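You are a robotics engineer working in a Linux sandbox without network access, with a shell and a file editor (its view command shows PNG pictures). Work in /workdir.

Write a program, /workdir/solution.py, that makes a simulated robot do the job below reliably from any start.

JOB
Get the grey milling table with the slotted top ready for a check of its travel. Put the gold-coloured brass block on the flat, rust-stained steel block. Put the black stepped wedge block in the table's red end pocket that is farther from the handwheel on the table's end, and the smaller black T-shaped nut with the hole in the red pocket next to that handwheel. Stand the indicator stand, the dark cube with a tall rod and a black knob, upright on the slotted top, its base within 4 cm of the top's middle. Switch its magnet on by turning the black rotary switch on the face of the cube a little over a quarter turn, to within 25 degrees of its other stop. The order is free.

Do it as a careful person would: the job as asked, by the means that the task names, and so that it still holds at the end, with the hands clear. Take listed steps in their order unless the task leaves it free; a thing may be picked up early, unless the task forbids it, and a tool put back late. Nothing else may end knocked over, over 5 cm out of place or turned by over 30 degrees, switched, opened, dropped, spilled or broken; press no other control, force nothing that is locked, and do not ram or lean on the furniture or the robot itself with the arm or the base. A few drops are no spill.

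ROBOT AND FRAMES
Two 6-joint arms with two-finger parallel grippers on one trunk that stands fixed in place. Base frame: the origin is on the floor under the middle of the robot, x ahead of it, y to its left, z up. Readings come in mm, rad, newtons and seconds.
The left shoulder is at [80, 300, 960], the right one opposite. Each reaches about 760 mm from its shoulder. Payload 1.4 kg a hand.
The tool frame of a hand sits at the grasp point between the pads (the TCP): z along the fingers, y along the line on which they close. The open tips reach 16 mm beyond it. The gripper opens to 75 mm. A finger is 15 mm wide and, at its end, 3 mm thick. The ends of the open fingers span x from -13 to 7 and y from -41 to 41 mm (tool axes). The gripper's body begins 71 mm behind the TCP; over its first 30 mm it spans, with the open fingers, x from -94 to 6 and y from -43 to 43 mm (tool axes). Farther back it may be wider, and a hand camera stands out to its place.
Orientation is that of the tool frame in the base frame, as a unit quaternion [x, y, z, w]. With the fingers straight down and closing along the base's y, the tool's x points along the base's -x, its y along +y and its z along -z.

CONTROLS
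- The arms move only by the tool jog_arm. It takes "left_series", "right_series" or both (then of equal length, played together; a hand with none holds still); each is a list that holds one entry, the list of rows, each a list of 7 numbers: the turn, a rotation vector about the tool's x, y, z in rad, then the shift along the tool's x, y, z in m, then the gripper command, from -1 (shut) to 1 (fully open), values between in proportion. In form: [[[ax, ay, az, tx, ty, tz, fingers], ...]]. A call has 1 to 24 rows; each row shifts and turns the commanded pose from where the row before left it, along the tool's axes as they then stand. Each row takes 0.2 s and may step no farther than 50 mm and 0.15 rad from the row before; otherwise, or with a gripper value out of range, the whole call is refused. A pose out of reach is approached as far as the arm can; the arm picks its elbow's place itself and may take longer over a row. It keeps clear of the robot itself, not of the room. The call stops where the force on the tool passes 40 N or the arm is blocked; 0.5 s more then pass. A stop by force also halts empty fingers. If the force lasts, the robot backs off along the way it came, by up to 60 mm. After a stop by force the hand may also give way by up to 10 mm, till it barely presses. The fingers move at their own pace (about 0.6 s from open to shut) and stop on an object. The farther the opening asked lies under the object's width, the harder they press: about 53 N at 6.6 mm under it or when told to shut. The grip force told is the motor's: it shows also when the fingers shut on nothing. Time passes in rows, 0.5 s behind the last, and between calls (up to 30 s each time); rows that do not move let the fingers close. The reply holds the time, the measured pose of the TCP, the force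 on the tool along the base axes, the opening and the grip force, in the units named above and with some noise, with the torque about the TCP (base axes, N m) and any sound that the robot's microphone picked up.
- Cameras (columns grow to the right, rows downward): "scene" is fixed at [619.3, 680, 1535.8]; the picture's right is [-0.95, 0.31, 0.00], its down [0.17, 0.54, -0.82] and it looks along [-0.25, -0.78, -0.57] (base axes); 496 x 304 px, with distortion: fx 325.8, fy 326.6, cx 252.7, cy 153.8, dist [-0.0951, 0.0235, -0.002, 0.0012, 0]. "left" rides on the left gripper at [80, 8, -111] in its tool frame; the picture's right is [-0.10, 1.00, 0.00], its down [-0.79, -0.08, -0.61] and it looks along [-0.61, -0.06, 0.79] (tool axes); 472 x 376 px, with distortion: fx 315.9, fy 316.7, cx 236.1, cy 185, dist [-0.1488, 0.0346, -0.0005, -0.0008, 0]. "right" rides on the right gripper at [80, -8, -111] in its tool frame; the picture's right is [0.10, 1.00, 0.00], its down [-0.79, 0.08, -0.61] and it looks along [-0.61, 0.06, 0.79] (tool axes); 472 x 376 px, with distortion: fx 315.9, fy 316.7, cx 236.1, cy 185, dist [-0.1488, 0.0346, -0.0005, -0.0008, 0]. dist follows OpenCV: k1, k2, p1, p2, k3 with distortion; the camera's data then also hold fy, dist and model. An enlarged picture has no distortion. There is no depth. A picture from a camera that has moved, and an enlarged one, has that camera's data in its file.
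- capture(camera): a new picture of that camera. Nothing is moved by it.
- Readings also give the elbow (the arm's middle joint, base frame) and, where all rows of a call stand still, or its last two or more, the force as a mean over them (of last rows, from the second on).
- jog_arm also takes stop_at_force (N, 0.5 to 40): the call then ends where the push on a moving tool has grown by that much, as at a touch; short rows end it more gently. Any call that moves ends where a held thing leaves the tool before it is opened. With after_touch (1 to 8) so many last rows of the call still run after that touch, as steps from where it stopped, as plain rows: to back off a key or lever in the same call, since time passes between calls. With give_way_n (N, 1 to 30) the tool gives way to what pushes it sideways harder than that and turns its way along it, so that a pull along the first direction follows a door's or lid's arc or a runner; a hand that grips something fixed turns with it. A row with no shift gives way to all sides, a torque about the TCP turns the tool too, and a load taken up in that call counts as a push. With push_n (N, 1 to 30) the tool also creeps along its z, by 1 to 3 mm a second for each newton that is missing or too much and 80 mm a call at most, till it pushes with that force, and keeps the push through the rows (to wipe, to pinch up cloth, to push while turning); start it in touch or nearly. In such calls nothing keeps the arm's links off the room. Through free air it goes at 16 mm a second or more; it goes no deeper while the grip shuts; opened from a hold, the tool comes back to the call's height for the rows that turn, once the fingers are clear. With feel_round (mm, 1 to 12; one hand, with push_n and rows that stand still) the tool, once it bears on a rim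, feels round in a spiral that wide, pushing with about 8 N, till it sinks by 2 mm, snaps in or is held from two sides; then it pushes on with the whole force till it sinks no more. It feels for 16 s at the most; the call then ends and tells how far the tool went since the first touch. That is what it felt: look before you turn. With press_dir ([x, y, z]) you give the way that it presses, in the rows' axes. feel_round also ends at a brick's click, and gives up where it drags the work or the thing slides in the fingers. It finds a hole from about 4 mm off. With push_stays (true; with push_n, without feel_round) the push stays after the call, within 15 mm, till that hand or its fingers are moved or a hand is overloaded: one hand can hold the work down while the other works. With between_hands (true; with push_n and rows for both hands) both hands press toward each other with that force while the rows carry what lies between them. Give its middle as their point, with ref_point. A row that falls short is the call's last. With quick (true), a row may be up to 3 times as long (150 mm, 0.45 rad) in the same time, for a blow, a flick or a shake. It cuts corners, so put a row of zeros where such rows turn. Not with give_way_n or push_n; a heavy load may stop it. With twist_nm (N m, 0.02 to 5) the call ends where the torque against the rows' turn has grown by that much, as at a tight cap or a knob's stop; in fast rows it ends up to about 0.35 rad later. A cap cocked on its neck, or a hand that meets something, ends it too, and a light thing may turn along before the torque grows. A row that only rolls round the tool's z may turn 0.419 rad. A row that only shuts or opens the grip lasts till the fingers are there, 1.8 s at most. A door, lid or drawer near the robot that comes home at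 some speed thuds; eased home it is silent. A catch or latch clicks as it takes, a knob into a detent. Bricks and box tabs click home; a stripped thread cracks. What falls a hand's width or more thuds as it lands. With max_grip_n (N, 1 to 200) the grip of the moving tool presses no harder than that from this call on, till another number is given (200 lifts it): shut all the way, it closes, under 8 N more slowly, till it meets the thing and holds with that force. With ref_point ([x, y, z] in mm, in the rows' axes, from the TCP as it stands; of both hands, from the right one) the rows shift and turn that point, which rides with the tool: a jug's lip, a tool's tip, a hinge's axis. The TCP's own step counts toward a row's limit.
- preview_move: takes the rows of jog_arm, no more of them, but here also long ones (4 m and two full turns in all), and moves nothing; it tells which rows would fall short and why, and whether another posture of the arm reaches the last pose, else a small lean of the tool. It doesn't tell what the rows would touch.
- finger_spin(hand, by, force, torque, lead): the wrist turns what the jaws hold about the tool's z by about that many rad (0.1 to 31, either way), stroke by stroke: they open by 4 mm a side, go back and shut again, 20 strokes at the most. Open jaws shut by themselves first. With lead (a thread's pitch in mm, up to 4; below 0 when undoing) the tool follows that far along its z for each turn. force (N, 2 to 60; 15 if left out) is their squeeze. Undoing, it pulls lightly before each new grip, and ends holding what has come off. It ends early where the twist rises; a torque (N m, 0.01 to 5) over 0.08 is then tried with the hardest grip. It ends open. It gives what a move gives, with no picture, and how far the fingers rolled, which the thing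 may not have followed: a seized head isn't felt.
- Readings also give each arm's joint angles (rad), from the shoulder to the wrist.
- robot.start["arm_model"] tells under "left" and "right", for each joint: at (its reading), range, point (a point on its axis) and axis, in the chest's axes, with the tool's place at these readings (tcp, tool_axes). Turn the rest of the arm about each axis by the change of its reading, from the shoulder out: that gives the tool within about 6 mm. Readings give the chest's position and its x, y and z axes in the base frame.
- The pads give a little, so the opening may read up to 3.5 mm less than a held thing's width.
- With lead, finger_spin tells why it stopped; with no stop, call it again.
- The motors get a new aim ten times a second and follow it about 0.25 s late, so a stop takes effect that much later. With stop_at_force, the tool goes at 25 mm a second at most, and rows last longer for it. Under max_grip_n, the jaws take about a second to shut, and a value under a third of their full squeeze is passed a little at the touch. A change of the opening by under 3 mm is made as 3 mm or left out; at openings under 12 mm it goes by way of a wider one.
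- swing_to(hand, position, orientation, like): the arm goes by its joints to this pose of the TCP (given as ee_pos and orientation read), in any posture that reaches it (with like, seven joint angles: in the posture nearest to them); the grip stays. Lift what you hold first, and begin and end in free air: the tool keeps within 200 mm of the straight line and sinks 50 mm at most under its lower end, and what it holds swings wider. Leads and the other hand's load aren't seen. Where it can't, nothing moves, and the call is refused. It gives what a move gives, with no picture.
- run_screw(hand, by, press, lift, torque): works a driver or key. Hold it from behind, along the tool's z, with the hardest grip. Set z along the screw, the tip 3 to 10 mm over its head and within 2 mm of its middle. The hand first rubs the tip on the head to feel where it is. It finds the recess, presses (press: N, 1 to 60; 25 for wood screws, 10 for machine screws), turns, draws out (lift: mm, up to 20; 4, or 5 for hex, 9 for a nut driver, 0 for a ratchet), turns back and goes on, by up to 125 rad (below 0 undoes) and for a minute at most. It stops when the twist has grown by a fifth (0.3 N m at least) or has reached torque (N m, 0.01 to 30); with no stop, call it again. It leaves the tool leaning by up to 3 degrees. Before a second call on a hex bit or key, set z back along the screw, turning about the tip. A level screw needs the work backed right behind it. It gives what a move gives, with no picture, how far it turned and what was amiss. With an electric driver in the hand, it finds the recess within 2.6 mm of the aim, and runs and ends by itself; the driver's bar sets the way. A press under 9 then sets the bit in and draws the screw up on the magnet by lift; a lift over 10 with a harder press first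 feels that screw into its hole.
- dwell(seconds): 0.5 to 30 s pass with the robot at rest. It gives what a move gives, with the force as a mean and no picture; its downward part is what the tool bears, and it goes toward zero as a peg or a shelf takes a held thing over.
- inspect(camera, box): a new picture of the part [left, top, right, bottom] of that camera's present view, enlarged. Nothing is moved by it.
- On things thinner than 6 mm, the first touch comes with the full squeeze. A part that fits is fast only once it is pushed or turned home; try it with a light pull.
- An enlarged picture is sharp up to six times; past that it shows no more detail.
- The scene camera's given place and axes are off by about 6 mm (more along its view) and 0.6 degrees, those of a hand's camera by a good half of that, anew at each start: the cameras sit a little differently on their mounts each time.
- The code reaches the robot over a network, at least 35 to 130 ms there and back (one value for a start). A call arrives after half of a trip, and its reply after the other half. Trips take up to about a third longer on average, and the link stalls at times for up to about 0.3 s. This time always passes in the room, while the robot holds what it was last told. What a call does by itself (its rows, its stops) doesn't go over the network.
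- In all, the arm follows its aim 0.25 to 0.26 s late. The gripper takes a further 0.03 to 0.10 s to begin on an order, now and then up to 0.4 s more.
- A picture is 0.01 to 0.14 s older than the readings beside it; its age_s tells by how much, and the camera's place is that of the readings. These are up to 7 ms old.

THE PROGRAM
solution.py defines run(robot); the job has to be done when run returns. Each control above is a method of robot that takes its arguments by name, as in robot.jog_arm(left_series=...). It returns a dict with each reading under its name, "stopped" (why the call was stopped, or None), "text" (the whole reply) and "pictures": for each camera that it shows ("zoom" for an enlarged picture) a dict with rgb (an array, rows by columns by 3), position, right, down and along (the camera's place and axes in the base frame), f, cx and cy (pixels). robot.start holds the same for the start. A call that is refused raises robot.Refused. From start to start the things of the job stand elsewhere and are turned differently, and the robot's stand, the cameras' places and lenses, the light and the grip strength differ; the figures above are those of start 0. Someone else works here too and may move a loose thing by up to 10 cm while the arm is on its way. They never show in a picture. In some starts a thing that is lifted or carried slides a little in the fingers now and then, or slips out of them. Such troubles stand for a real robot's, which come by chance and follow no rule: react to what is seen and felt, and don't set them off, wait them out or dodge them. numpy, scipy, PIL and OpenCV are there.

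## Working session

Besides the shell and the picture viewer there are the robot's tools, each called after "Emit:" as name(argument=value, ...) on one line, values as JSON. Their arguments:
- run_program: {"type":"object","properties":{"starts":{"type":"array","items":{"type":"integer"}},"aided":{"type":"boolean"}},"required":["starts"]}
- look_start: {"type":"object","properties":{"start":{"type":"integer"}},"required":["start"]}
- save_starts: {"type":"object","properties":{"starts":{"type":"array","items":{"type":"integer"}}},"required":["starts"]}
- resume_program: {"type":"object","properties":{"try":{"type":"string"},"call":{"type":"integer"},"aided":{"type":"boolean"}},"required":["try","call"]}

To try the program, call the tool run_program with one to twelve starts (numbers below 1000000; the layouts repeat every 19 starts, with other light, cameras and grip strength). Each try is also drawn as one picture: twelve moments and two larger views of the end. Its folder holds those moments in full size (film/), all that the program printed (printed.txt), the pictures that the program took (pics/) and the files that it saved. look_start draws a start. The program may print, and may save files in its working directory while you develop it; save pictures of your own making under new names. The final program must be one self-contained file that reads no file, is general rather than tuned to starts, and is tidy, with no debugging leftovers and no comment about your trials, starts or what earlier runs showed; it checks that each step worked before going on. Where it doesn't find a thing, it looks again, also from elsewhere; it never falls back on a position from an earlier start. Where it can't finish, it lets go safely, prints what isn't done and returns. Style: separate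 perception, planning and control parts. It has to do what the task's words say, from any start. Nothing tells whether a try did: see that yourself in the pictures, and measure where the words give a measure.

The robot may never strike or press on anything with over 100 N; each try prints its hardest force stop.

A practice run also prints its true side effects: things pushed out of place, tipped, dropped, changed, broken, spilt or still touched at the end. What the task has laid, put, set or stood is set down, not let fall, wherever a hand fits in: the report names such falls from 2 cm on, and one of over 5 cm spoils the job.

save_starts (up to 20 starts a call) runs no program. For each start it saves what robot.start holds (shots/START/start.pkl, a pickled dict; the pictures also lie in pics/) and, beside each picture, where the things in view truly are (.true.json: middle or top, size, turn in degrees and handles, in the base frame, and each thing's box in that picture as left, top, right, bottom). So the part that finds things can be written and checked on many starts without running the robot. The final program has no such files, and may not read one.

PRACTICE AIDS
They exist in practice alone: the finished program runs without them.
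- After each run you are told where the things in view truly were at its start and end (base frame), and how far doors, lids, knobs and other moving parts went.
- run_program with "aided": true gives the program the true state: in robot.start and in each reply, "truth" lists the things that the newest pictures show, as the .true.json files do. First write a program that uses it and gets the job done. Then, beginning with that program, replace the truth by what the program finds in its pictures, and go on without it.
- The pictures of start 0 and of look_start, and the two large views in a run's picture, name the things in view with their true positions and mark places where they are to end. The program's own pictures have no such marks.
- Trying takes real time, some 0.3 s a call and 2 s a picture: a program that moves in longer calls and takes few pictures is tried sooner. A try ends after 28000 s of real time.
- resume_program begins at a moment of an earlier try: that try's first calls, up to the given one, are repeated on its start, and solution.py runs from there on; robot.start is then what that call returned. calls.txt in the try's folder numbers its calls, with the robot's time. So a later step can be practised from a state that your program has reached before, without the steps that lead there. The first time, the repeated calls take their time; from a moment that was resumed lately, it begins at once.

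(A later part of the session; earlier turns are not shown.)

```bash
cd /workdir/dev; cat p7_plan.py x_debug.py
```

```text
# ---------------------------------------------------------------- planning: paths

POLAR_SCALE = np.array([450, 1, 1, 150, 150, 150])     # makes the polar coordinates about millimetres
PATH_GAP, AMPLE_GAP, LEAST_ROOM = 10.0, 32.0, 0.09


def lattice_route(shape, start, goal, nodes, tolls):
    """The cheapest way between two cells of a lattice, as indices of its nodes."""
    cells = grid(*map(np.arange, shape))
    usable = np.flatnonzero(np.isfinite(tolls))
    pairs = usable[KDTree(cells[usable]).query_pairs(1.8, output_type="ndarray")]
    costs = np.linalg.norm(np.subtract(*nodes[pairs.T]) * POLAR_SCALE, axis=1) * tolls[pairs].mean(1) + 1e-3
    start, goal = (np.ravel_multi_index(cell, shape) for cell in (start, goal))
    totals, before = dijkstra(csr_matrix((costs, pairs.T), (len(nodes),) * 2), False, start, True)
    if not np.isfinite(totals[goal]):
        raise Failure("there is no free path")
    route = [goal]
    while route[0] != start:
        route.insert(0, before[route[0]])
    return route, totals[route]


def plan_path(arm, start, goal, balls, blocks, carrying):
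    """Polar waypoints of a free path. A load keeps its attitude and stays as low as it can."""
    ends = np.array([start, goal])
    end_joints, end_room = arm.solve(ends)
    end_gaps, least_room = clearance(arm, end_joints, balls, blocks), min(LEAST_ROOM / 2, end_room.min() - 0.01)
    first, last = to_polar(arm, start), to_polar(arm, goal)

    def tolls(polar):
        """The cost of a millimetre at each pose; infinite where it is not free."""
        tools = from_polar(arm, polar)
        joints, room = arm.solve(tools)
        gap = np.full(len(polar), -np.inf)
        gap[room > least_room] = clearance(arm, joints[room > least_room], balls, blocks)
        away = np.linalg.norm(tools[:, None, :3, 3] - ends[:, :3, 3], axis=2)
        needed = np.minimum((end_gaps - 1 + 0.1 * np.maximum(away - 25, 0)).min(1), PATH_GAP)
        toll = (1 + 12 * np.maximum(1 - gap / AMPLE_GAP, 0) ** 2 + np.maximum(1 - room / 0.2, 0)
                + carrying * (polar[:, 2] - min(first[2], last[2])) / 150)
        return np.where(gap > needed, toll, np.inf)

    def straight(a, b):
        length = np.linalg.norm((b - a) * POLAR_SCALE)
        return length, tolls(np.linspace(a, b, int(length / 10) + 3))

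    length, direct = straight(first, last)
    if direct.max() <= max(direct[0], direct[-1]) + 0.1 and direct.mean() < 2.5:
        return np.array([first, last])
    steps = int(length / 28) + 2
    axes = np.arange(-2, steps + 3) / steps, np.arange(-5, 2) * 24, np.arange(9) * 17, (-0.2, 0, 0.2)
    cells = grid(*axes)
    nodes = first + cells[:, :1] * (last - first) + np.pad(cells[:, 1:], ((0, 0), (1, 2)))
    route, totals = lattice_route(tuple(map(len, axes)), (2, 5, 0, 1), (steps + 2, 5, 0, 1), nodes,
                                  np.concatenate([tolls(part) for part in np.array_split(nodes, steps // 2)]))
    kept = [0]
    while kept[-1] < len(route) - 1:
        for ahead in range(len(route) - 1, kept[-1], -1):
            length, along = straight(nodes[route[kept[-1]]], nodes[route[ahead]])
            if length * along.mean() <= totals[ahead] - totals[kept[-1]]:
                break
        kept.append(ahead)
    return nodes[route][kept]


def paced(waypoints, scale, stride):
    """Points along the straight pieces, at most stride apart and closer together near both ends."""
    marks = np.r_[0, np.cumsum(np.linalg.norm(np.diff(waypoints, axis=0) * scale, axis=1) + 1e-6)]
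    pace = np.ones(int(np.ceil(marks[-1] / stride + 1.5)))
    for index, slow in enumerate((0.35, 0.7)[:len(pace) // 2]):
        pace[index] = pace[-1 - index] = slow
    along = np.cumsum(pace) / pace.sum() * marks[-1]
    return np.stack([np.interp(along, marks, column) for column in np.transpose(waypoints)], 1)


def straight_line(start, goal, stride):
    change = difference(goal, start)
    return [nudged(start, step) for step in paced(np.array([0 * change, change]), np.repeat([1, 200], 3), stride)]


def straight_lines(poses, stride):
    return [step for start, goal in zip(poses, poses[1:]) for step in straight_line(start, goal, stride)]


def polar_line(arm, waypoints, stride):
    return list(from_polar(arm, paced(waypoints, [480, 1, 1, 260, 260, 260], stride)))


MOST_ROWS = 24


def row_share(change):
    """The change of a pose, as a share of what one row may do."""
    return max(np.linalg.norm(change[:3]) / 49.5, np.linalg.norm(change[3:]) / 0.149)


def thinned(poses):
    """As few of the poses after the first as rows can follow without cutting corners."""
    def is_row(first, last):
        ends = np.array([difference(poses[index], poses[first]) for index in range(first + 1, last + 1)])
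        aside = np.linalg.norm(np.cross(ends[:, :3], unit(ends[-1, :3])), axis=1)
        return row_share(ends[-1]) < 1 and aside.max() < 8

    kept = [0]
    for index in range(2, len(poses)):
        if not is_row(kept[-1], index):
            kept.append(index - 1)
    return [poses[index] for index in (*kept[1:], -1)]


# ---------------------------------------------------------------- planning: grasps and placements

@dataclass
class Grasp:
    tool: np.ndarray       # in the frame of the thing's foot, while it is held
    grip: Grip
    width: float
    opening: float         # of the jaws on their way to it
    cost: float = 0.0
    skew: float = 0.0      # by how much the closing jaws turn the thing

    @property
    def taking(self):
        """The tool before the jaws close."""
        return level_pose(0, 0, 0, self.skew) @ self.tool

    @property
    def release(self):
        return self.width + 4


@dataclass
class Site:
    """A place where a thing is taken up or set down."""
    foot: np.ndarray
    cost: float = 0.0
    lift: float = 25.0     # the height to which the thing is raised there


def grasps_of(thing, spare, skews=(0,)):
    """All ways to take the thing as it lies, with level jaws that open by spare more than it is wide."""
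    grasps, guarded = [], blocks_of(thing, thing.rest, 2.0)[1:]
    for grip in thing.grips:
        axis, centre = thing.rest[:3, :3] @ grip.axis, place(thing.rest, grip.centre)
        if abs(axis[2]) > 0.1 or grip.lowest > centre[2]:
            continue
        for side, tilt in grid((-1, 1), thing.tilts):
            rotation = tool_axes(np.arctan2(axis[1], axis[0]) + side * np.pi / 2, tilt)
            tool = pose(centre - rotation[:, 2] * (TIP - grip.depth), rotation)
            tips = place(tool, [(x, 0, TIP) for x in FINGER_CUTS[0, 1:3]])[:, 2].min()
            tool = shifted(tool, Z * max(grip.lowest - tips, 0))
            cost = grip.cost + ((tilt - thing.tilts[0]) / np.ptp(thing.tilts) * 2.5 - 1) ** 2
            if not guarded or gaps(tool[None], hand_balls(grip.width), guarded)[0] > 0:
                grasps += [Grasp(tool, grip, grip.width, min(grip.width + spare + 30 * abs(skew), FULL_OPENING),
                                 cost + 15 * abs(skew), skew) for skew in skews]
    return grasps


def approach(tool, lift):
    """The two poses by way of which the open hand comes to a grasp and leaves it: farther off, and just above."""
    above = shifted(tool, np.multiply.outer(lift - 19, Z))
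    return shifted(above, Z * 8 - tool[..., :3, 2] * 32), above


def reach_costs(arm, tools, balls, blocks):
    """For each tool pose, how awkward it is; infinite where it is out of reach or touches something."""
    joints, room = arm.solve(tools)
    costs, within = np.full(room.shape, np.inf), room > LEAST_ROOM
    if within.any():
        gap = clearance(arm, joints[within], balls, blocks)
        cramped = (np.maximum(0.3 - room[within], 0) / 0.15) ** 2 + np.maximum(1 - gap / 4, 0) ** 2
        costs[within] = np.where(gap > 0, cramped, np.inf)
    return costs


def site_costs(arm, grasps, sites, blocks, taking):
    """For each grasp and site, the cost of taking the thing up there, or of setting it down."""
    tools = np.array([grasp.taking if taking else grasp.tool for grasp in grasps])
    tools, lifts = np.array([site.foot for site in sites]) @ tools[:, None], np.array([site.lift for site in sites])
    stages = (tools, 1.0), (shifted(tools, np.outer(lifts, Z)), 0.3), (approach(tools, lifts)[0], 0.3)
    openings = np.array([grasp.opening if taking else grasp.release for grasp in grasps])
    costs = np.zeros(tools.shape[:2]) + [0 if taking else site.cost for site in sites]
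    for opening in set(openings):
        for stage, weight in stages:
            possible = np.isfinite(costs) & (openings == opening)[:, None]
            costs[possible] += weight * reach_costs(arm, stage[possible], hand_balls(opening), blocks)
    return costs


def vacant(thing, sites, blocks):
    """The sites at which the thing would touch none of the blocks."""
    feet = np.reshape([site.foot for site in sites], (-1, 4, 4))
    return [site for site, gap in zip(sites, gaps(feet, load_balls(thing, thing.rest), blocks)) if gap > 3]


@dataclass
class Leg:
    """One hand takes the thing with one grasp and sets it down at the site."""
    hand: object
    grasp: Grasp
    site: Site
    cost: float


LEG_COST = 4.0


def plan_legs(thing, hands, origin, goals, stopovers, blocks, spare):
    """First legs of the ways to bring the thing to a goal in up to three legs, the best first."""
    def taking(hand, grasps, sites):
        return LEG_COST + np.c_[[grasp.cost for grasp in grasps]] + site_costs(hand.arm, grasps, sites, blocks, True)

    def setting(hand, grasps, sites):
        return site_costs(hand.arm, grasps, sites, blocks, False)

    def legs_to(sites, remaining):
        for hand in hands:
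            costs = taking(hand, first, [origin])[:, 0]
            usable = [index for index in np.argsort(costs)[:60] if np.isfinite(costs[index])]
            if usable:
                totals = costs[usable, None] + setting(hand, [first[i] for i in usable], sites) + remaining
                yield from (Leg(hand, first[i], sites[row.argmin()], row.min()) for i, row in zip(usable, totals))

    if not goals:
        return []
    first, later = grasps_of(thing, spare, np.multiply(thing.skews, DEG)), grasps_of(thing, spare)
    legs = list(legs_to(goals, 0))
    if stopovers and legs and min(leg.cost for leg in legs) > 2.5 * LEG_COST:
        retaking = np.array([taking(hand, later, stopovers) for hand in hands])
        stopping = np.array([setting(hand, later, stopovers) for hand in hands])
        ending = np.array([setting(hand, later, goals).min(1) for hand in hands])
        remaining = np.full(len(stopovers), np.inf)
        for _ in range(2):
            remaining = (retaking + np.minimum(ending, (stopping + remaining).min(2))[..., None]).min((0, 1))
        legs += legs_to(stopovers, remaining)
    return sorted([leg for leg in legs if np.isfinite(leg.cost)], key=lambda leg: leg.cost)


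def way_out(thing, foot, lift, blocks):
    """The shortest level shift after which the thing can be lifted without touching the blocks."""
    balls = load_balls(thing, thing.rest)
    shifts = [reach * turn(Z * angle)[0] for reach in (0, 15, 30, 45, 60) for angle in np.arange(0, 360, 30) * DEG]
    start = gaps(shifted(foot, Z * 4)[None], balls, blocks)[0]
    for shift in shifts:
        sliding = gaps(np.array([shifted(foot, Z * 4 + part * shift) for part in np.linspace(0, 1, 6)]), balls, blocks)
        rising = gaps(np.array([shifted(foot, shift + Z * z) for z in np.arange(8, lift + 8, 6)]), balls, blocks)
        if sliding.min() > min(start, 3) - 0.5 and rising.min() > (6 if shift.any() else 1):
            return shift
    raise Failure(f"the {thing.name} is hemmed in")


# ---------------------------------------------------------------- planning: the switch

SWITCH_TILTS = np.array([20, 26, 32, 38]) * DEG
SWITCH_OPENING = 30.0


def switch_grasp(tilt):
    """The tool in the blade's frame: the jaws across the blade, the hand raised toward its upper end."""
    rotation = turn(-X * tilt) @ np.c_[Y, -X, Z]
    foremost = place(pose(rotation=rotation), [(x, 0, TIP) for x in FINGER_CUTS[0, 1:3]])
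    corner = foremost[foremost[:, 2].argmax()]
    return pose([0, 2, -BLADE_FOOT - 1.5] - corner, rotation)


def switch_costs(arm, stands, blocks):
    """For each pose of the stand and each tilt, the cost of turning the switch through."""
    blades = np.array([blade_pose(np.eye(4), turned) for turned in np.linspace(0, SWITCH_TRAVEL, 5)])
    tools = stands[:, None, None] @ blades @ np.array([switch_grasp(tilt) for tilt in SWITCH_TILTS])[:, None]
    tools = np.concatenate([tools, tools[:, :, [0, -1]] @ pose(-Z * 30)], 2)
    costs = reach_costs(arm, tools, hand_balls(SWITCH_OPENING), blocks)
    return costs.max(2) + costs.mean(2) + SWITCH_TILTS


# ---- development only
import pickle, time as _time, traceback
np.set_printoptions(precision=1, suppress=True, linewidth=200)
NM={'brass block':'brass block','steel block':'steel block','wedge block':'step block','T-nut':'T-slot nut','indicator stand':'magnetic indicator stand'}
DBG={'n':0,'calls':0,'truth':{},'back':None,'t0':_time.time(),'job':None,'pics':0}
LOG=open('log.txt','w')
def log(*a): print('[%d %ds]'%(DBG['calls'],_time.time()-DBG['t0']),*a,file=LOG,flush=True)
def v6(d): return '%s %s'%(d[:3],d[3:]/DEG)
def draw(view,items,scale=1,gain=1.0):
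    im=cv2.resize(np.clip(view.rgb[...,::-1]*gain,0,255).astype(np.uint8),None,fx=scale,fy=scale,interpolation=cv2.INTER_CUBIC)
    for k,(shape,frame) in enumerate(items):
        o=outline_of(view,shape,frame,max(0.5,5/scale/view.scale(frame[:3,3])))
        for p in view.project(place(frame,o.points)):
            x,y=((p+0.5)*scale-0.5).round().astype(int)
            if 0<=x<im.shape[1] and 0<=y<im.shape[0]: im[y,x]=[(0,255,0),(255,255,0),(0,255,255),(255,0,255)][k%4]
    return im
def keep(name,view,items,**extra):
    name='d%03d_%s'%(DBG['calls'],name); cv2.imwrite(name+'.png',draw(view,items))
    pickle.dump(dict(pic=view.raw,pose=view.pose,**extra),open(name+'.pkl','wb'))
def err(thing,frame):
    t=DBG['truth'].get(NM[thing.name])
    if t is None or frame is None or DBG['back'] is None: return ''
    F=DBG['back']@frame; c=(thing.shape.corners.min(0)+thing.shape.corners.max(0))/2*[0,0,1]
    return 'err %s %.0f tilt %s'%(place(F,c)-t['centre'],wrap(yaw_of(F)-t['yaw']*DEG,thing.period)/DEG,t.get('tilt'))
class Spy:
    def __init__(s,robot): s.r=robot; s.start=robot.start; s.Refused=robot.Refused; s.note(robot.start)
    def note(s,r):
        for t in r.get('truth') or []: DBG['truth'][t['name']]=t
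    def __getattr__(s,name):
        def call(**k):
            DBG['calls']+=1; r=getattr(s.r,name)(**k); s.note(r); DBG['reply']=r
            if r.get('stopped'): log('STOPPED',r['stopped'])
            for w in ('sound','thud','click'):
                if w in r['text']: log('SOUND',[l for l in r['text'].split('\n') if w in l]); break
            return r
        return call
def spy(owner,name,after=None,before=None):
    f=getattr(owner,name) if owner else globals()[name]
    def g(*a,**k):
        if before: before(*a,**k)
        r=f(*a,**k)
        if after: after(r,*a,**k)
        return r
    if owner: setattr(owner,name,g)
    else: globals()[name]=g
spy(View,'__init__',lambda r,s,p:setattr(s,'raw',p))
def _table(T,cam):
    th=DBG['truth']
    if 'left red pocket' in th and 'right red pocket' in th:
        DBG['back']=pose((np.array(th['left red pocket']['top'])+th['right red pocket']['top'])/2+[0,0,16])@inverse(T)
    log('table',T[:3,3],'%.1f'%(yaw_of(T)/DEG)); pickle.dump(dict(table=T,camera=cam.overview.pose,told=cam.overview.told,truth=dict(th)),open('table.pkl','wb'))
spy(SceneCamera,'find_table',_table)
def _ex(r,s,thing,frame,rest): log('  examine',thing.name,'%.2f'%r.quality,'' if r.frame is None else place(inverse(s.table),r.frame[:3,3]),err(thing,r.frame))
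spy(Scene,'examine',_ex)
def _zoom(view,s,points): pickle.dump(dict(pic=view.raw,pose=view.pose,points=points),open('z%03d.pkl'%DBG['calls'],'wb'))
spy(SceneCamera,'zoom',_zoom)
spy(Worker,'survey',lambda r,w:log('survey',[(t.name[:5],None if t.frame is None else (*place(inverse(w.scene.table),t.frame[:3,3]).round().astype(int).tolist(),round(yaw_of(t.frame)/DEG))) for t in w.scene.things]))
spy(None,'measure_mount',lambda r,view,tool,op:log('mount',None if r is None else r[:3,3]))
_locate=locate
def locate(t,p): DBG['fit']=f=_locate(t,p); return f
def _cam(r,view,doubt,table,blockers):
    f=DBG['fit']; log('  camera','OK' if r else 'NO','%.2f'%f.support[0],f.counts[0],v6(f.parameters),'sd',v6(np.sqrt(np.diag(doubt))))
    e=view.pose; view.pose=nudged(e,f.parameters); keep('cam',view,[(TABLE_RIMS,table)],expected=e,doubt=doubt,table=table); view.pose=e
spy(None,'fit_camera',_cam)
def _thing(r,scene,view,doubt,thing):
    f,s=r; log('  thing',thing.name,'%.2f (%.2f)'%(s.quality,f.support[0]),f.counts[0],'cam',v6(f.parameters[:6]),'moved','' if s.frame is None else v6(difference(s.frame,thing.frame)),err(thing,s.frame))
    e=view.pose; view.pose=nudged(e,f.parameters[:6]); keep('thing',view,[(thing.shape,thing.frame if s.frame is None else s.frame)],expected=e,doubt=doubt,name_=thing.name,frame=thing.frame,found=s.frame); view.pose=e
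spy(None,'find_again',_thing)
def _load(r,view,thing,held,mount):
    f=DBG['fit']; e=view.pose; tool=e@inverse(mount); log('  load','%.2f'%f.support[0],f.counts[0],f.parameters*[1,1,1/DEG],'SLID' if r is not None else '',err(thing,tool@(held if r is None else r)))
    keep('load',view,[(thing.shape,tool@held)]+([] if r is None else [(thing.shape,tool@r)]),held=held,mount=mount,name_=thing.name)
spy(None,'fit_load',_load)
def _sw(r,view,stand):
    log('  switch %.0f'%(r[0]/DEG),r[1][:3,3]-stand[:3,3],'%.2f'%r[2],'truth',DBG['truth'].get('magnet switch',{}).get('now')); keep('switch',view,[(BLADE_SHAPE,blade_pose(r[1],r[0]))],stand=stand)
spy(None,'fit_switch',_sw)
def _send(r,s,commands,**k): log('    %s %d'%(s.side[0],len(commands)),'at',s.tool[:3,3],'miss',v6(difference(s.tool,s.aim)),'trim',s.trim/DEG,'open %.1f'%s.opening)
DATA=[]
def _data(r,s,commands,**k):
    R=DBG['reply']; DATA.append(dict(call=DBG['calls'],side=s.side,commands=list(commands),reading=s.reading,q=R[s.side+'_joint angles'],F=R[s.side+'_contact_force'],posture=s.posture,sense=s.sense,trim=s.trim,sag=s.sag(),borne=s.borne,T=R[s.side+'_ft_torque'],load=s.load and s.load.name,opening=s.opening,true=s.tool))
    pickle.dump(DATA,open('data.pkl','wb'))
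spy(Hand,'send',_send); spy(Hand,'send',_data)
def _legs(l,scene,hands,thing,goals,spare):
    if not l: return log('plan',thing.name,'none',len(goals))
    T=scene.table; p=to_polar(l.hand.arm,thing.foot@l.grasp.tool)
    log('plan',thing.name,l.hand.side,'cost %.1f'%l.cost,'width',l.grasp.grip.width,'low',l.grasp.grip.lowest,'skew %.0f tilt %.0f head %.0f'%(l.grasp.skew/DEG,p[4]/DEG,p[3]/DEG),'to',place(inverse(T),l.site.foot[:3,3]),'%.0f'%(yaw_of(l.site.foot)/DEG),'goal' if any(l.site is g for g in goals) else 'stop')
spy(None,'next_leg',_legs)
for _n in ('take','lift','heave','set_down','lower','release','turn_switch','calibrate','put_aside','look_over'):
    spy(Worker,_n,before=lambda *a,_n=_n,**k:log('==',_n))
spy(Job,'__init__',lambda r,s,robot:DBG.__setitem__('job',s))
spy(Failure,'__init__',lambda r,s,*a:log('FAILURE',type(s).__name__,*a))
_run=run
def run(robot):
    try: _run(Spy(robot))
    except Exception: log(traceback.format_exc()); print(traceback.format_exc()[-600:])
    log('end')
```

```bash
cd /workdir/dev; cat p5_find.py; sed -n 1,200p p2_models.py
```

```text
# ---------------------------------------------------------------- perception: finding the table

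def table_pattern(points):
    """1 on the red slots and pockets, 0 on the rest of the top, not a number beside it."""
    x, y = points[..., 0], points[..., 1]
    pockets = (np.abs(x) < POCKET_HALF) & (np.abs(y) > FAR_POCKET[0] + 4) & (np.abs(y) < FAR_POCKET[1])
    slots = (np.abs(x[..., None] - SLOTS).min(-1) < SLOT_HALF) & (np.abs(y) < FAR_POCKET[1])
    return np.where((np.abs(x) < TABLE_HALF[0]) & (np.abs(y) < TABLE_HALF[1]), pockets + 0.5 * (slots & ~pockets), np.nan)


def guess_table(view):
    """The level pose within reach at which the picture shows the table's red pattern best."""
    cell, red = 6.0, cv2.GaussianBlur(redness(view.smooth), (0, 0), 0.7)
    ahead, across, near = np.arange(150, 950, cell), span(700, cell), span(240, cell)
    floors = [np.c_[grid(ahead, across), np.full(len(ahead) * len(across), z)] for z in range(800, 1160, 40)]
    plans = [lookup(red, view.project(floor)).reshape(len(ahead), -1) for floor in floors]
    best = (-np.inf, None)
    for yaw in np.arange(-90, 90, 4) * DEG:
        pattern = table_pattern(grid(near, near) @ turn(Z * yaw)[:2, :2]).reshape(len(near), -1)
        pattern = np.nan_to_num(pattern - np.nanmean(pattern)).astype(np.float32)
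        for floor, plan in zip(floors, plans):
            response = cv2.filter2D(plan, -1, pattern / np.linalg.norm(pattern), borderType=cv2.BORDER_CONSTANT)
            if response.max() > best[0]:
                best = (response.max(), level_pose(*floor[response.argmax()], yaw))
    return best[1]


def table_targets(views, table, camera, blockers=()):
    """The rims in each view, and then the border in each."""
    return [Target(view, shape, table, camera, kind, 0.05, blockers)
            for shape, kind in ((TABLE_RIMS, "rim"), (TABLE_BORDER, "any")) for view in views]


def moved(frame, change):
    """The frame shifted by change[:3] and turned about the upright by change[3]."""
    return nudged(frame, np.r_[change[:3], 0, 0, change[3]])


# ---------------------------------------------------------------- perception: finding things

@dataclass
class Area:
    """A level rectangle on which a thing may rest."""
    frame: np.ndarray
    half: tuple

    def spots(self, step):
        flat = grid(span(self.half[0], step), span(self.half[1], step))
        return place(self.frame, np.c_[flat, np.zeros(len(flat))])

    def corners(self, border, height):
        reach = np.add(self.half, border)
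        return place(self.frame, box_corners((*-reach, 0), (*reach, height)))


@dataclass
class Sighting:
    frame: np.ndarray
    rest: np.ndarray
    quality: float     # from 0 to 1


NOTHING = Sighting(None, None, 0.0)


def better(*sightings):
    return max(sightings, key=lambda sighting: sighting.quality)


def guess_places(scene, view, thing, rests, area, count):
    """The placements in the area whose outlines suit the picture best, apart from those of other things."""
    scale = view.scale(area.frame[:3, 3])
    spots = area.spots(max(2.2 / scale, 1.0))
    spots = spots[view.contains(view.project(spots), -10)]
    for spot in [other.foot[:3, 3] for other in scene.others(thing)] + scene.decoys[thing]:
        spots = spots[np.linalg.norm(spots - spot, axis=1) > 18]
    if not len(spots):
        return []
    maps, guesses = edge_maps(view, thing.edges, thing.clear, 1.5), []
    colour = thing.colour(view.smooth * scene.tint(area.frame))
    height = np.ptp(thing.shape.corners, axis=0).min() / 2
    core = lookup(cv2.blur(colour, (5, 5)), view.project(spots + Z * height))
    spots = spots[core >= min(0.3, core.max())]
    middle = spots[np.linalg.norm(spots - spots.mean(0), axis=1).argmin()]
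    spacing = sum(np.ptp(thing.shape.corners, axis=0)) / 25
    for rest in rests:
        for yaw in np.arange(0, thing.period, 10 * DEG):
            frame = level_pose(*middle, yaw) @ rest
            outline = outline_of(view, thing.shape, frame, spacing)
            edges, inside = (view.project(place(frame, points) + (spots - middle)[:, None])
                             for points in (outline.points, thing.filling))
            response = edge_response(maps, outline, edges) * lookup(colour, inside).mean(1) ** 2
            guesses.append(Sighting(shifted(frame, spots[response.argmax()] - middle), rest, response.max()))
    chosen = []
    for guess in sorted(guesses, key=lambda guess: -guess.quality):
        changes = [difference(guess.frame, other.frame) for other in chosen]
        if all(np.linalg.norm(change[:3]) > 12 or np.linalg.norm(change[3:]) > 25 * DEG for change in changes):
            chosen.append(guess)
    return chosen[:count]


def sighting_of(scene, view, thing, frame, rest, support, enough=0.3):
    """Its quality is the support of the edges, lessened where the colour is wrong or not enough is in view."""
    points = place(frame, thing.filling)
    seen = view.sees(points, scene.blockers(thing), -0.5)
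    if not seen.any():
        return NOTHING
    colours = lookup(view.smooth, view.project(points[seen])) * scene.tint(frame @ inverse(rest))
    return Sighting(frame, rest, support * min(thing.colour(colours).mean() / 0.9, 1) * min(seen.mean() / enough, 1))


def table_edges(view, table):
    """The pixels and normals of the table's own edges."""
    pixels, normals = [], []
    for shape in (TABLE_RIMS, TABLE_BORDER):
        outline = outline_of(view, shape, table, 2.0)
        pixels.append(view.project(place(table, outline.points)))
        normals.append(outline.normals)
    return np.vstack(pixels), np.vstack(normals)


def turned_round(sighting):
    frame = sighting.frame @ inverse(sighting.rest) @ level_pose(0, 0, 0, np.pi) @ sighting.rest
    return Sighting(frame, sighting.rest, 0.0)


def best_sighting(scene, view, thing, rests, area):
    """The best of a few guesses, each fitted to the picture."""
    camera, background = view.pose, table_edges(view, scene.table)

    def refined(guess):
        target = Target(view, thing.shape, lambda change: moved(guess.frame, change), lambda _: camera,
                        thing.edges, thing.clear, scene.blockers(thing), background)
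        fit = fit_edges([target], spreads(4, 4, 0.7, 8 * DEG), widths=(4, 3, 2))
        return sighting_of(scene, view, thing, target.frame(fit.parameters), guess.rest, fit.support[0])

    best = better(NOTHING, *map(refined, guess_places(scene, view, thing, rests, area, 5)))
    return better(best, refined(turned_round(best))) if best.quality and thing.period > np.pi else best


class SceneCamera:
    """The fixed camera. Its pose and the table's are fitted together and set the frame of all else."""

    def __init__(self, robot):
        self.robot = robot
        self.overview = None

    def zoom(self, points):
        """An enlarged picture that holds the points."""
        overview = self.overview
        pixels = np.clip(overview.project(points), 0, overview.size)
        low, high = pixels.min(0), pixels.max(0)
        size = np.ceil(np.clip(((high - low + 4) / overview.size).max(), 1 / 6, 1) * overview.size)
        corner = np.clip(np.round((low + high - size) / 2), 0, overview.size - size)
        reply = self.robot.inspect(camera="scene", box=[int(value) for value in (*corner, *(corner + size))])
        view = View(reply["pictures"]["zoom"])
        view.pose = overview.pose @ inverse(overview.told) @ view.told
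        return view

    def find_table(self):
        """The table's pose. Its ends differ by the widths of the pockets and the handwheel's green bearing."""
        self.overview = View(self.robot.capture(camera="scene")["pictures"]["scene"])
        told, guess = self.overview.told, guess_table(self.overview)
        whole = self.zoom(place(guess, box_corners((-90, -300, -20), (90, 300, 0))))
        targets = table_targets([whole], lambda change: moved(guess, change), lambda _: told)
        rough = moved(guess, locate(targets, spreads(20, 20, 25, 2.5 * DEG)).parameters)
        views = [self.zoom(Area(rough @ pose(Y * y), (85, 75)).corners(8, 5)) for y in (-150, 0, 150)]
        prior, options = spreads([6] * 3, [0.6 * DEG] * 3, [20] * 3, 2 * DEG), []
        for start in (rough, rough @ level_pose(0, 0, 0, np.pi)):
            targets = table_targets(views, lambda change: moved(start, change[6:]),
                                    lambda change: nudged(told, change[:6]))
            fit = fit_edges(targets, prior, widths=(16, 12, 8, 6, 4, 3, 2))
            table, camera = moved(start, fit.parameters[6:]), nudged(told, fit.parameters[:6])
            green = greenness(lookup(whole.smooth, whole.project(place(table, BEARING_TOP), camera)))
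            options.append((np.mean(fit.support[:3]), np.percentile(green, 75), table, camera))
        support, _, table, camera = max(options, key=lambda option: option[0] + option[1])
        if support < 0.6:
            raise Failure("the milling table was not found")
        self.overview.pose = camera
        return table


SURE, LIKELY = 0.65, 0.55     # qualities of a sighting


class Scene:
    """What is known of the table and the things, and the search for them with the fixed camera."""

    def __init__(self, robot):
        self.camera = SceneCamera(robot)
        self.table = None
        self.brass, self.steel, self.wedge, self.nut, self.stand = job_things()
        self.things = [self.stand, self.steel, self.brass, self.wedge, self.nut]
        self.decoys = {thing: [] for thing in self.things}     # spots where something else looks like it
        self.switch_turned = 0.0
        self.pictures = {}

    @property
    def magnet_on(self):
        return self.switch_turned > 30 * DEG

    def others(self, thing):
        return [other for other in self.things if other is not thing and other.frame is not None]

    def blockers(self, thing):
        return [(TABLE_SHAPE, self.table), *[(other.shape, other.frame) for other in self.others(thing)]]

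    def level(self, foot):
        """The height over the table's top."""
        return foot[2, 3] - self.table[2, 3]

    def sunken(self, foot):
        return abs(self.level(foot) + POCKET_DEPTH) < 7

    def tint(self, foot):
        """What takes away the red that a pocket casts on a thing."""
        return np.float32([0.7 if self.sunken(foot) else 1, 1, 1])

    def area(self, x, y, z, *half):
        return Area(self.table @ pose((x, y, z)), half)

    def areas(self, thing):
        """Where the thing may be: the likelier areas, and the rest."""
        top = [self.area(0, y, 0, 85, 75) for y in (-150, 0, 150)]
        pockets = [self.area(0, np.mean(pocket), -POCKET_DEPTH, 65, 12) for pocket in (FAR_POCKET, NEAR_POCKET)]
        beside = [self.area(x, y, -TABLE_HEIGHT, 90, 90) for x, y in grid((-75, 105), (295, 475))]
        around = [self.area(x, y, -TABLE_HEIGHT, *half) for x, y, *half in (
            (-75, 655, 90, 90), (105, 655, 90, 90), (-115, 140, 40, 70), (-115, -140, 40, 70),
            (160, 100, 80, 105), (160, -110, 80, 105))]
        if thing is self.steel or thing is self.stand:
            return beside, top + around
        if self.steel.frame is not None:
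            pockets.append(Area(self.steel.frame @ pose(Z * STEEL_HEIGHT), (30, 22)))
        return top + pockets, beside + around

    def picture_of(self, area):
        key = tuple(area.frame[:3, 3].round())
        if key not in self.pictures:
            on_bench = self.level(area.frame) < 5 - TABLE_HEIGHT
            self.pictures[key] = self.camera.zoom(area.corners(20, 150 if on_bench else 30))
        self.pictures[key].maps.clear()
        return self.pictures[key]

    def examine(self, thing, frame, rest):
        """A close look at the place where the thing seems to be."""
        foot = frame @ inverse(rest)
        view = self.camera.zoom(np.vstack([thing.corners(frame), Area(foot, (0, 0)).corners(45, 0)]))
        return best_sighting(self, view, thing, [rest], Area(foot, (8, 8)))

    def search(self, thing, areas):
        """The best sighting in the areas; first of the thing upright, then of it tipped over."""
        best = NOTHING
        for rests in (thing.rests[:1], thing.rests[1:]):
            if best.quality < SURE and rests:
                sightings = [best_sighting(self, self.picture_of(area), thing, rests, area) for area in areas]
                for sighting in sorted(sightings, key=lambda sighting: -sighting.quality)[:2]:
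                    if sighting.quality > max(0.35, best.quality - 0.15):
                        best = better(best, self.examine(thing, sighting.frame, sighting.rest))
        return best


# ---------------------------------------------------------------- perception: the hand cameras

def hand_fixtures(mount, opening):
    return [(fingers_shape(opening), inverse(mount)), (PALM_SHAPE, inverse(mount))]


def measure_mount(view, tool, opening):
    """The camera's true pose in the tool's frame, from the fingers in its picture; None if they are unclear."""
    told = inverse(tool) @ view.told
    target = Target(view, fingers_shape(opening), lambda _: np.eye(4), lambda change: nudged(told, change),
                    blockers=[(PALM_SHAPE, np.eye(4))])
    fit = locate([target], spreads([3.5] * 3, [0.005] * 3))
    return nudged(told, fit.parameters) if fit.support[0] > 0.55 else None


def fit_camera(view, doubt, table, blockers):
    """The correction of a hand camera's pose that the table's rims call for; None if they are unclear."""
    expected = view.pose
    fit = locate(table_targets([view], lambda _: table, lambda change: nudged(expected, change), blockers), doubt)
    view.pose = expected
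    return fit if fit.counts[0] > 50 and fit.support[0] > 0.55 else None


def fit_thing(scene, view, doubt, thing, frame, spread):
    """The camera's pose and the thing's, fitted together; the thing is within about spread of the frame."""
    expected = view.pose
    target = Target(view, thing.shape, lambda change: moved(frame, change[6:]),
                    lambda change: nudged(expected, change[:6]), thing.edges, thing.clear, scene.blockers(thing))
    fit = locate([target], block_diag(doubt, spreads(spread, spread, 0.5, 1.5 * spread * DEG)))
    view.pose = target.camera(fit.parameters)
    sighting = sighting_of(scene, view, thing, target.frame(fit.parameters), thing.rest, fit.support[0],
                           0.04 if thing is scene.stand else 0.3)
    view.pose = expected
    return fit, sighting


def find_again(scene, view, doubt, thing):
    """Like fit_thing; the thing is taken to have moved only where that suits the picture clearly better."""
    fit, sighting = fit_thing(scene, view, doubt, thing, thing.frame, 1.0)
    if sighting.quality < 0.8 or thing is scene.stand:
        nearby = best_sighting(scene, view, thing, [thing.rest], Area(thing.foot, (25, 25)))
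        for frame in (thing.frame, nearby.frame)[:1 + (nearby.quality > LIKELY)]:
            other_fit, other = fit_thing(scene, view, doubt, thing, frame, 3.0)
            if other.quality > sighting.quality + 0.05:
                fit, sighting = other_fit, other
    return fit, sighting


def fit_load(view, thing, held, mount):
    """The pose in the tool's frame to which the held thing has slid; None if it is unclear or has not slid."""
    expected = view.pose
    down = unit(-(expected @ inverse(mount))[2, :3] * [1, 0, 1])

    def slid(change):
        return nudged(held, np.r_[down * change[0] + np.cross(Y, down) * change[1], Y * change[2]])

    target = Target(view, thing.shape, slid, lambda _: mount, clear=thing.clear)
    still, free = fit_edges([target], spreads(1.2, 1.2, DEG)), locate([target], spreads(6, 1.5, 6 * DEG))
    view.pose = expected
    return slid(free.parameters) if free.support[0] > max(LIKELY, still.support[0] + 0.15) else None


def fit_switch(view, stand):
    """How far the switch is turned, the stand's pose corrected by the blade's place, and the edges' support."""
    camera, options = view.pose, []
    for guess in np.arange(0, SWITCH_TRAVEL + 0.1, 12.5 * DEG):
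        target = Target(view, BLADE_SHAPE, lambda change: blade_pose(shifted(stand, change[:3]), guess + change[3]),
                        lambda _: camera, "any", 0.02)
        fit = fit_edges([target], spreads(1, 1, 1, 8 * DEG))
        options.append((fit.support[0], guess + fit.parameters[3], shifted(stand, fit.parameters[:3])))
    support, turned, stand = max(options, key=lambda option: option[0])
    return turned, stand, support


# The table's frame lies in the middle of its top; its end handwheel is toward -y.
TABLE_HALF = np.array([85.0, 225.0])
FAR_POCKET, NEAR_POCKET = (171.0, 213.0), (-213.0, -179.0)
POCKET_HALF, POCKET_DEPTH = 75.0, 16.0
SLOTS, SLOT_HALF = (-51.0, 0.0, 51.0), 6.0
TABLE_HEIGHT = 97.0
SLOTTED_MIDDLE = np.array([0.0, -4.0, 0.0])


def table_shapes():
    """The rims of the red slots and pockets, and the outer edges of the top."""
    rims = Shape()
    near, far = NEAR_POCKET[1], FAR_POCKET[0]
    for x in SLOTS:
        for side in (-1, 1):
            rims.add_edge((x + side * SLOT_HALF, near, 0), (x + side * SLOT_HALF, far, 0), Z, -side * X)
    lands = np.r_[-POCKET_HALF, grid(SLOTS, (-SLOT_HALF, SLOT_HALF)).sum(1), POCKET_HALF].reshape(-1, 2)
    for inner, outer, way in ((near, NEAR_POCKET[0], -1), (far, FAR_POCKET[1], 1)):
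        for low, high in lands:
            rims.add_edge((low, inner, 0), (high, inner, 0), Z, way * Y)
        rims.add_edge((7 - POCKET_HALF, outer, 0), (POCKET_HALF - 7, outer, 0), Z, -way * Y)
        for side in (-1, 1):
            rims.add_edge((side * POCKET_HALF, inner, 0), (side * POCKET_HALF, outer - 7 * way, 0), Z, -side * X)
    border = Shape().add_box((*-TABLE_HALF, -35), (*TABLE_HALF, 0), caps=(False, True))
    border.edges = [edge for edge in border.edges if edge[0][2] == edge[1][2]]
    return rims, border


TABLE_RIMS, TABLE_BORDER = table_shapes()
BEARING_TOP = grid(span(36, 4), np.arange(-244, -227, 4), [-4])
TABLE_BOXES = [((-85, -225, -35), (85, 225, -POCKET_DEPTH)),
               ((-85, NEAR_POCKET[1], -35), (85, FAR_POCKET[0], 0)),
               ((-85, FAR_POCKET[1], -35), (85, 225, 0)), ((-85, -225, -35), (85, NEAR_POCKET[0], 0)),
               ((-85, -225, -35), (-POCKET_HALF, 225, 0)), ((POCKET_HALF, -225, -35), (85, 225, 0))]
TABLE_SHAPE = Shape()
for table_box in TABLE_BOXES:
    TABLE_SHAPE.add_solid(box_corners(*table_box))

SIDEWAYS = axis_frame((0, 0, 0), -Y, X)   # outlines in x and z, drawn out along y
LENGTHWAYS = axis_frame((0, 0, 0), X, Y)  # outlines in y and z, drawn out along x

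# Each loose thing has its frame in the middle of its underside.
BRASS_SHAPE = Shape().add_box((-12.5, -25, 0), (12.5, 25, 25))
STEEL_HEIGHT = 20.0
STEEL_SHAPE = Shape().add_box((-35, -25, 0), (35, 25, STEEL_HEIGHT))


def wedge_shape():
    """Six steps that rise toward -x."""
    shape, outline = Shape(), [(-16, 0)]
    for step in range(6):
        x = 16 - 5 * step
        outline += [(x, 5 * step), (x, 5 * step + 5)]
        shape.add_solid(box_corners((-16, -12.5, 5 * step), (x, 12.5, 5 * step + 5)))
    return shape.add_prism([*outline, (-16, 30)], -12.5, 12.5, SIDEWAYS, solid=False)


def nut_shape():
    half = [(9, 0), (9, 7), (5.8, 7), (5.8, 14)]
    shape = Shape().add_prism([*half, *[(-y, z) for y, z in half[::-1]]], -11, 11, LENGTHWAYS, solid=False)
    shape.add_solid(box_corners((-11, -9, 0), (11, 9, 7)))
    return shape.add_solid(box_corners((-11, -5.8, 7), (11, 5.8, 14)))


WEDGE_SHAPE, NUT_SHAPE = wedge_shape(), nut_shape()

# The stand's switch is on its -y face and its clamp knob points to +x.
SWITCH = axis_frame((0, -30, 26), Y, X)      # z points into the cube, y down
SWITCH_OFF, SWITCH_TRAVEL = -50 * DEG, 100 * DEG     # the blade's angle from upright, clockwise
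BLADE_FOOT, BLADE_TOP = 4.0, 14.0
BLADE_OUTLINE = [(-2.5, -16), (2.5, -16), (4, 0), (2.5, 16), (-2.5, 16), (-4, 0)]
BLADE_SHAPE = Shape().add_prism(BLADE_OUTLINE, -BLADE_TOP, -BLADE_FOOT)


def blade_pose(stand, turned):
    return stand @ SWITCH @ level_pose(0, 0, 0, SWITCH_OFF + turned)


def stand_shape(turned):
    """The cube, the rod, its clamp with knob and eye, the side arm, and the switch turned that far."""
    shape = Shape().add_box((-23.5, -29, 1), (23.5, 29, 54.5))
    shape.add_cylinder(8.5, 54.5, 58, sides=6).add_cylinder(6, 58, 224.5, caps=(False, True))
    clamp = axis_frame((0, 2, 132.5), X, Y)
    shape.add_cylinder(10.5, 123, 142).add_cylinder(6.5, 10, 25.5, clamp, caps=(False, False))
    shape.add_cylinder(18, 25.5, 33, clamp).add_cylinder(6, -3, 3, axis_frame((-20, 2.5, 135), Y, X))
    shape.add_cylinder(4.5, 103.5, 137, pose((-11.5, 14.5, 0)), caps=(False, True))
    shape.add_box((-21, 10, 85.5), (16.5, 21, 103.5)).add_cylinder(15.5, -BLADE_FOOT, 0, SWITCH)
    return shape.add_prism(BLADE_OUTLINE, -BLADE_TOP, -BLADE_FOOT, blade_pose(np.eye(4), turned))


FULL_OPENING, TIP = 75.0, 15.5
# Cuts through a finger: the tool's z, its least and greatest x, and its thickness.
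FINGER_CUTS = np.array([[15.5, -5.5, 5.3, 2.8], [6, -14.6, 5.3, 4.8], [-10, -25.7, 6.6, 6.3],
                        [-25, -34.7, 8.3, 10], [-45, -50, 10.3, 16.2], [-58, -64, 11.5, 20]])
PALM_SHAPE = Shape().add_solid(box_corners((-94, -66, -100), (12, 66, -57)))


def fingers_shape(opening):
    shape = Shape()
    for side in (-1, 1):
        pad = side * opening / 2
        rings = [[(low, pad, z), (high, pad, z), (high, pad + side * thick, z), (low, pad + side * thick, z)]
                 for z, low, high, thick in FINGER_CUTS]
        shape.add_loft(rings[:-1]).add_solid(np.vstack(rings[-2:]))
        shape.add_edge(rings[0][0], rings[0][1], Z, -side * Y).add_edge(rings[0][1], rings[0][2], Z, X)
    return shape


# ---------------------------------------------------------------- the things of the job

def redness(rgb):
    red, green, blue = np.moveaxis(rgb, -1, 0)
    return np.clip((red - np.maximum(green, blue) - np.abs(green - blue)) / (red + 20), 0, 0.45)


def blackness(rgb):
    return np.clip(1.5 - redness(rgb) / 0.12, 0, 1) * np.clip((140 - rgb.mean(-1)) / 60, 0, 1)


def goldness(rgb):
    red, green, blue = np.moveaxis(rgb, -1, 0)
    return np.clip((np.minimum(red, green) - blue) / (green + 20) / 0.12 - 0.8, 0, 1)


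def greenness(rgb):
    red, green, blue = np.moveaxis(rgb, -1, 0)
    return np.clip((green - red) / (green + 20), 0, 0.3)


def paleness(rgb):
    return np.clip(rgb.max(-1) / 45, 0, 1)


@dataclass
class Grip:
    """A way to hold a thing, in its own frame."""
    axis: np.ndarray       # the line on which the fingers close
    centre: tuple
    width: float
    depth: float           # how far the tips reach past the centre
    lowest: float = 2.5    # the least height of the tips over what the thing rests on
    cost: float = 0.0


@dataclass(eq=False)
class Thing:
    name: str
    shape: Shape
    colour: object             # for each pixel, how well it suits the thing, from 0 to 1
    period: float              # the turn after which it looks the same
    edges: str = "any"         # the kind of its edges in a picture
    clear: float = 0.03        # the strength from which they count as seen
    weight: float = 0.0        # N
    grips: list = ()
    tips: list = ()            # turns that lay it on another face
    boxes: list = None         # what it fills, as low and high corners; only the first may be touched
    tilts: tuple = tuple(np.r_[-10:36:7.5, 39:64:3] * DEG)     # of the hand that holds it
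    skews: tuple = (0, -12, 12, -24, 24)     # degrees by which the jaws may stand askew to its faces
    frame: np.ndarray = None   # where it is, once found
    rest: np.ndarray = None    # how it lies: frame = a level pose on its support @ rest

    def __post_init__(self):
        self.boxes = self.boxes or [(self.shape.corners.min(0), self.shape.corners.max(0))]
        self.filling = self.shape.filling(40 * len(self.boxes))
        self.rests = [np.eye(4)]
        for tip in self.tips:
            corners = self.shape.corners @ turn(tip).T
            low, high = corners.min(0), corners.max(0)
            self.rests.append(pose(-np.r_[(low + high)[:2] / 2, low[2]], turn(tip)))

    @property
    def foot(self):
        return self.frame @ inverse(self.rest)

    def corners(self, frame):
        return place(frame, self.shape.corners)


def job_things():
    """The brass block, the steel block, the wedge, the nut and the stand."""
    quarter = np.pi / 2
    brass = Thing("brass block", BRASS_SHAPE, goldness, np.pi, weight=2.6, tips=[X * quarter], grips=[
        Grip(X, (0, 0, 12.5), 25, 7), Grip(Y, (0, 0, 12.5), 50, 7, cost=0.7), Grip(Z, (0, 0, 12.5), 25, 7),
        Grip(X, (0, 0, 21), 25, 4, lowest=18, cost=3.0), *[Grip(X, (0, y, 15), 25, 7, cost=1.5) for y in (-10, 10)]])
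    steel = Thing("steel block", STEEL_SHAPE, paleness, np.pi)
    wedge = Thing("wedge block", WEDGE_SHAPE, blackness, 2 * np.pi, "dark", weight=1.1,
                  tips=[X * quarter, -X * quarter, -Y * quarter], grips=[
        Grip(Y, (-6, 0, 15), 25, 6), Grip(Y, (-10, 0, 22), 25, 4, lowest=17.5, cost=1.5),
        Grip(X, (-7.5, 0, 18), 17, 3, lowest=16, cost=2.0), Grip(Z, (-12.5, 0, 15), 30, 5, cost=1.0)])
    nut = Thing("T-nut", NUT_SHAPE, blackness, np.pi, "dark", weight=0.3, tips=[X * np.pi, Y * quarter], grips=[
        Grip(Y, (0, 0, 11), 11.6, 3, lowest=8), Grip(X, (0, 0, 8), 22, 3, lowest=4),
        Grip(Y, (0, 0, 5), 18, 3, cost=1.0), Grip(Z, (0, 0, 7), 14, 5)])
    stand = Thing("indicator stand", stand_shape(0), blackness, 2 * np.pi, clear=0.012, weight=13.3,
                  tilts=tuple(np.arange(55, 96, 10) * DEG), skews=(0,),
                  grips=[Grip(turn(Z * yaw)[0], (0, 0, 185), 12, 16) for yaw in np.arange(0, 180, 10) * DEG],
                  boxes=[((-6, -6, 55), (6, 6, 225)), ((-24, -30, 0), (24, 30, 55)), ((-14, -44, 12), (14, -30, 40)),
                         ((-26, -11, 72), (17, 21, 142)), ((10, -17, 114), (33, 21, 151))])
    return brass, steel, wedge, nut, stand
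```

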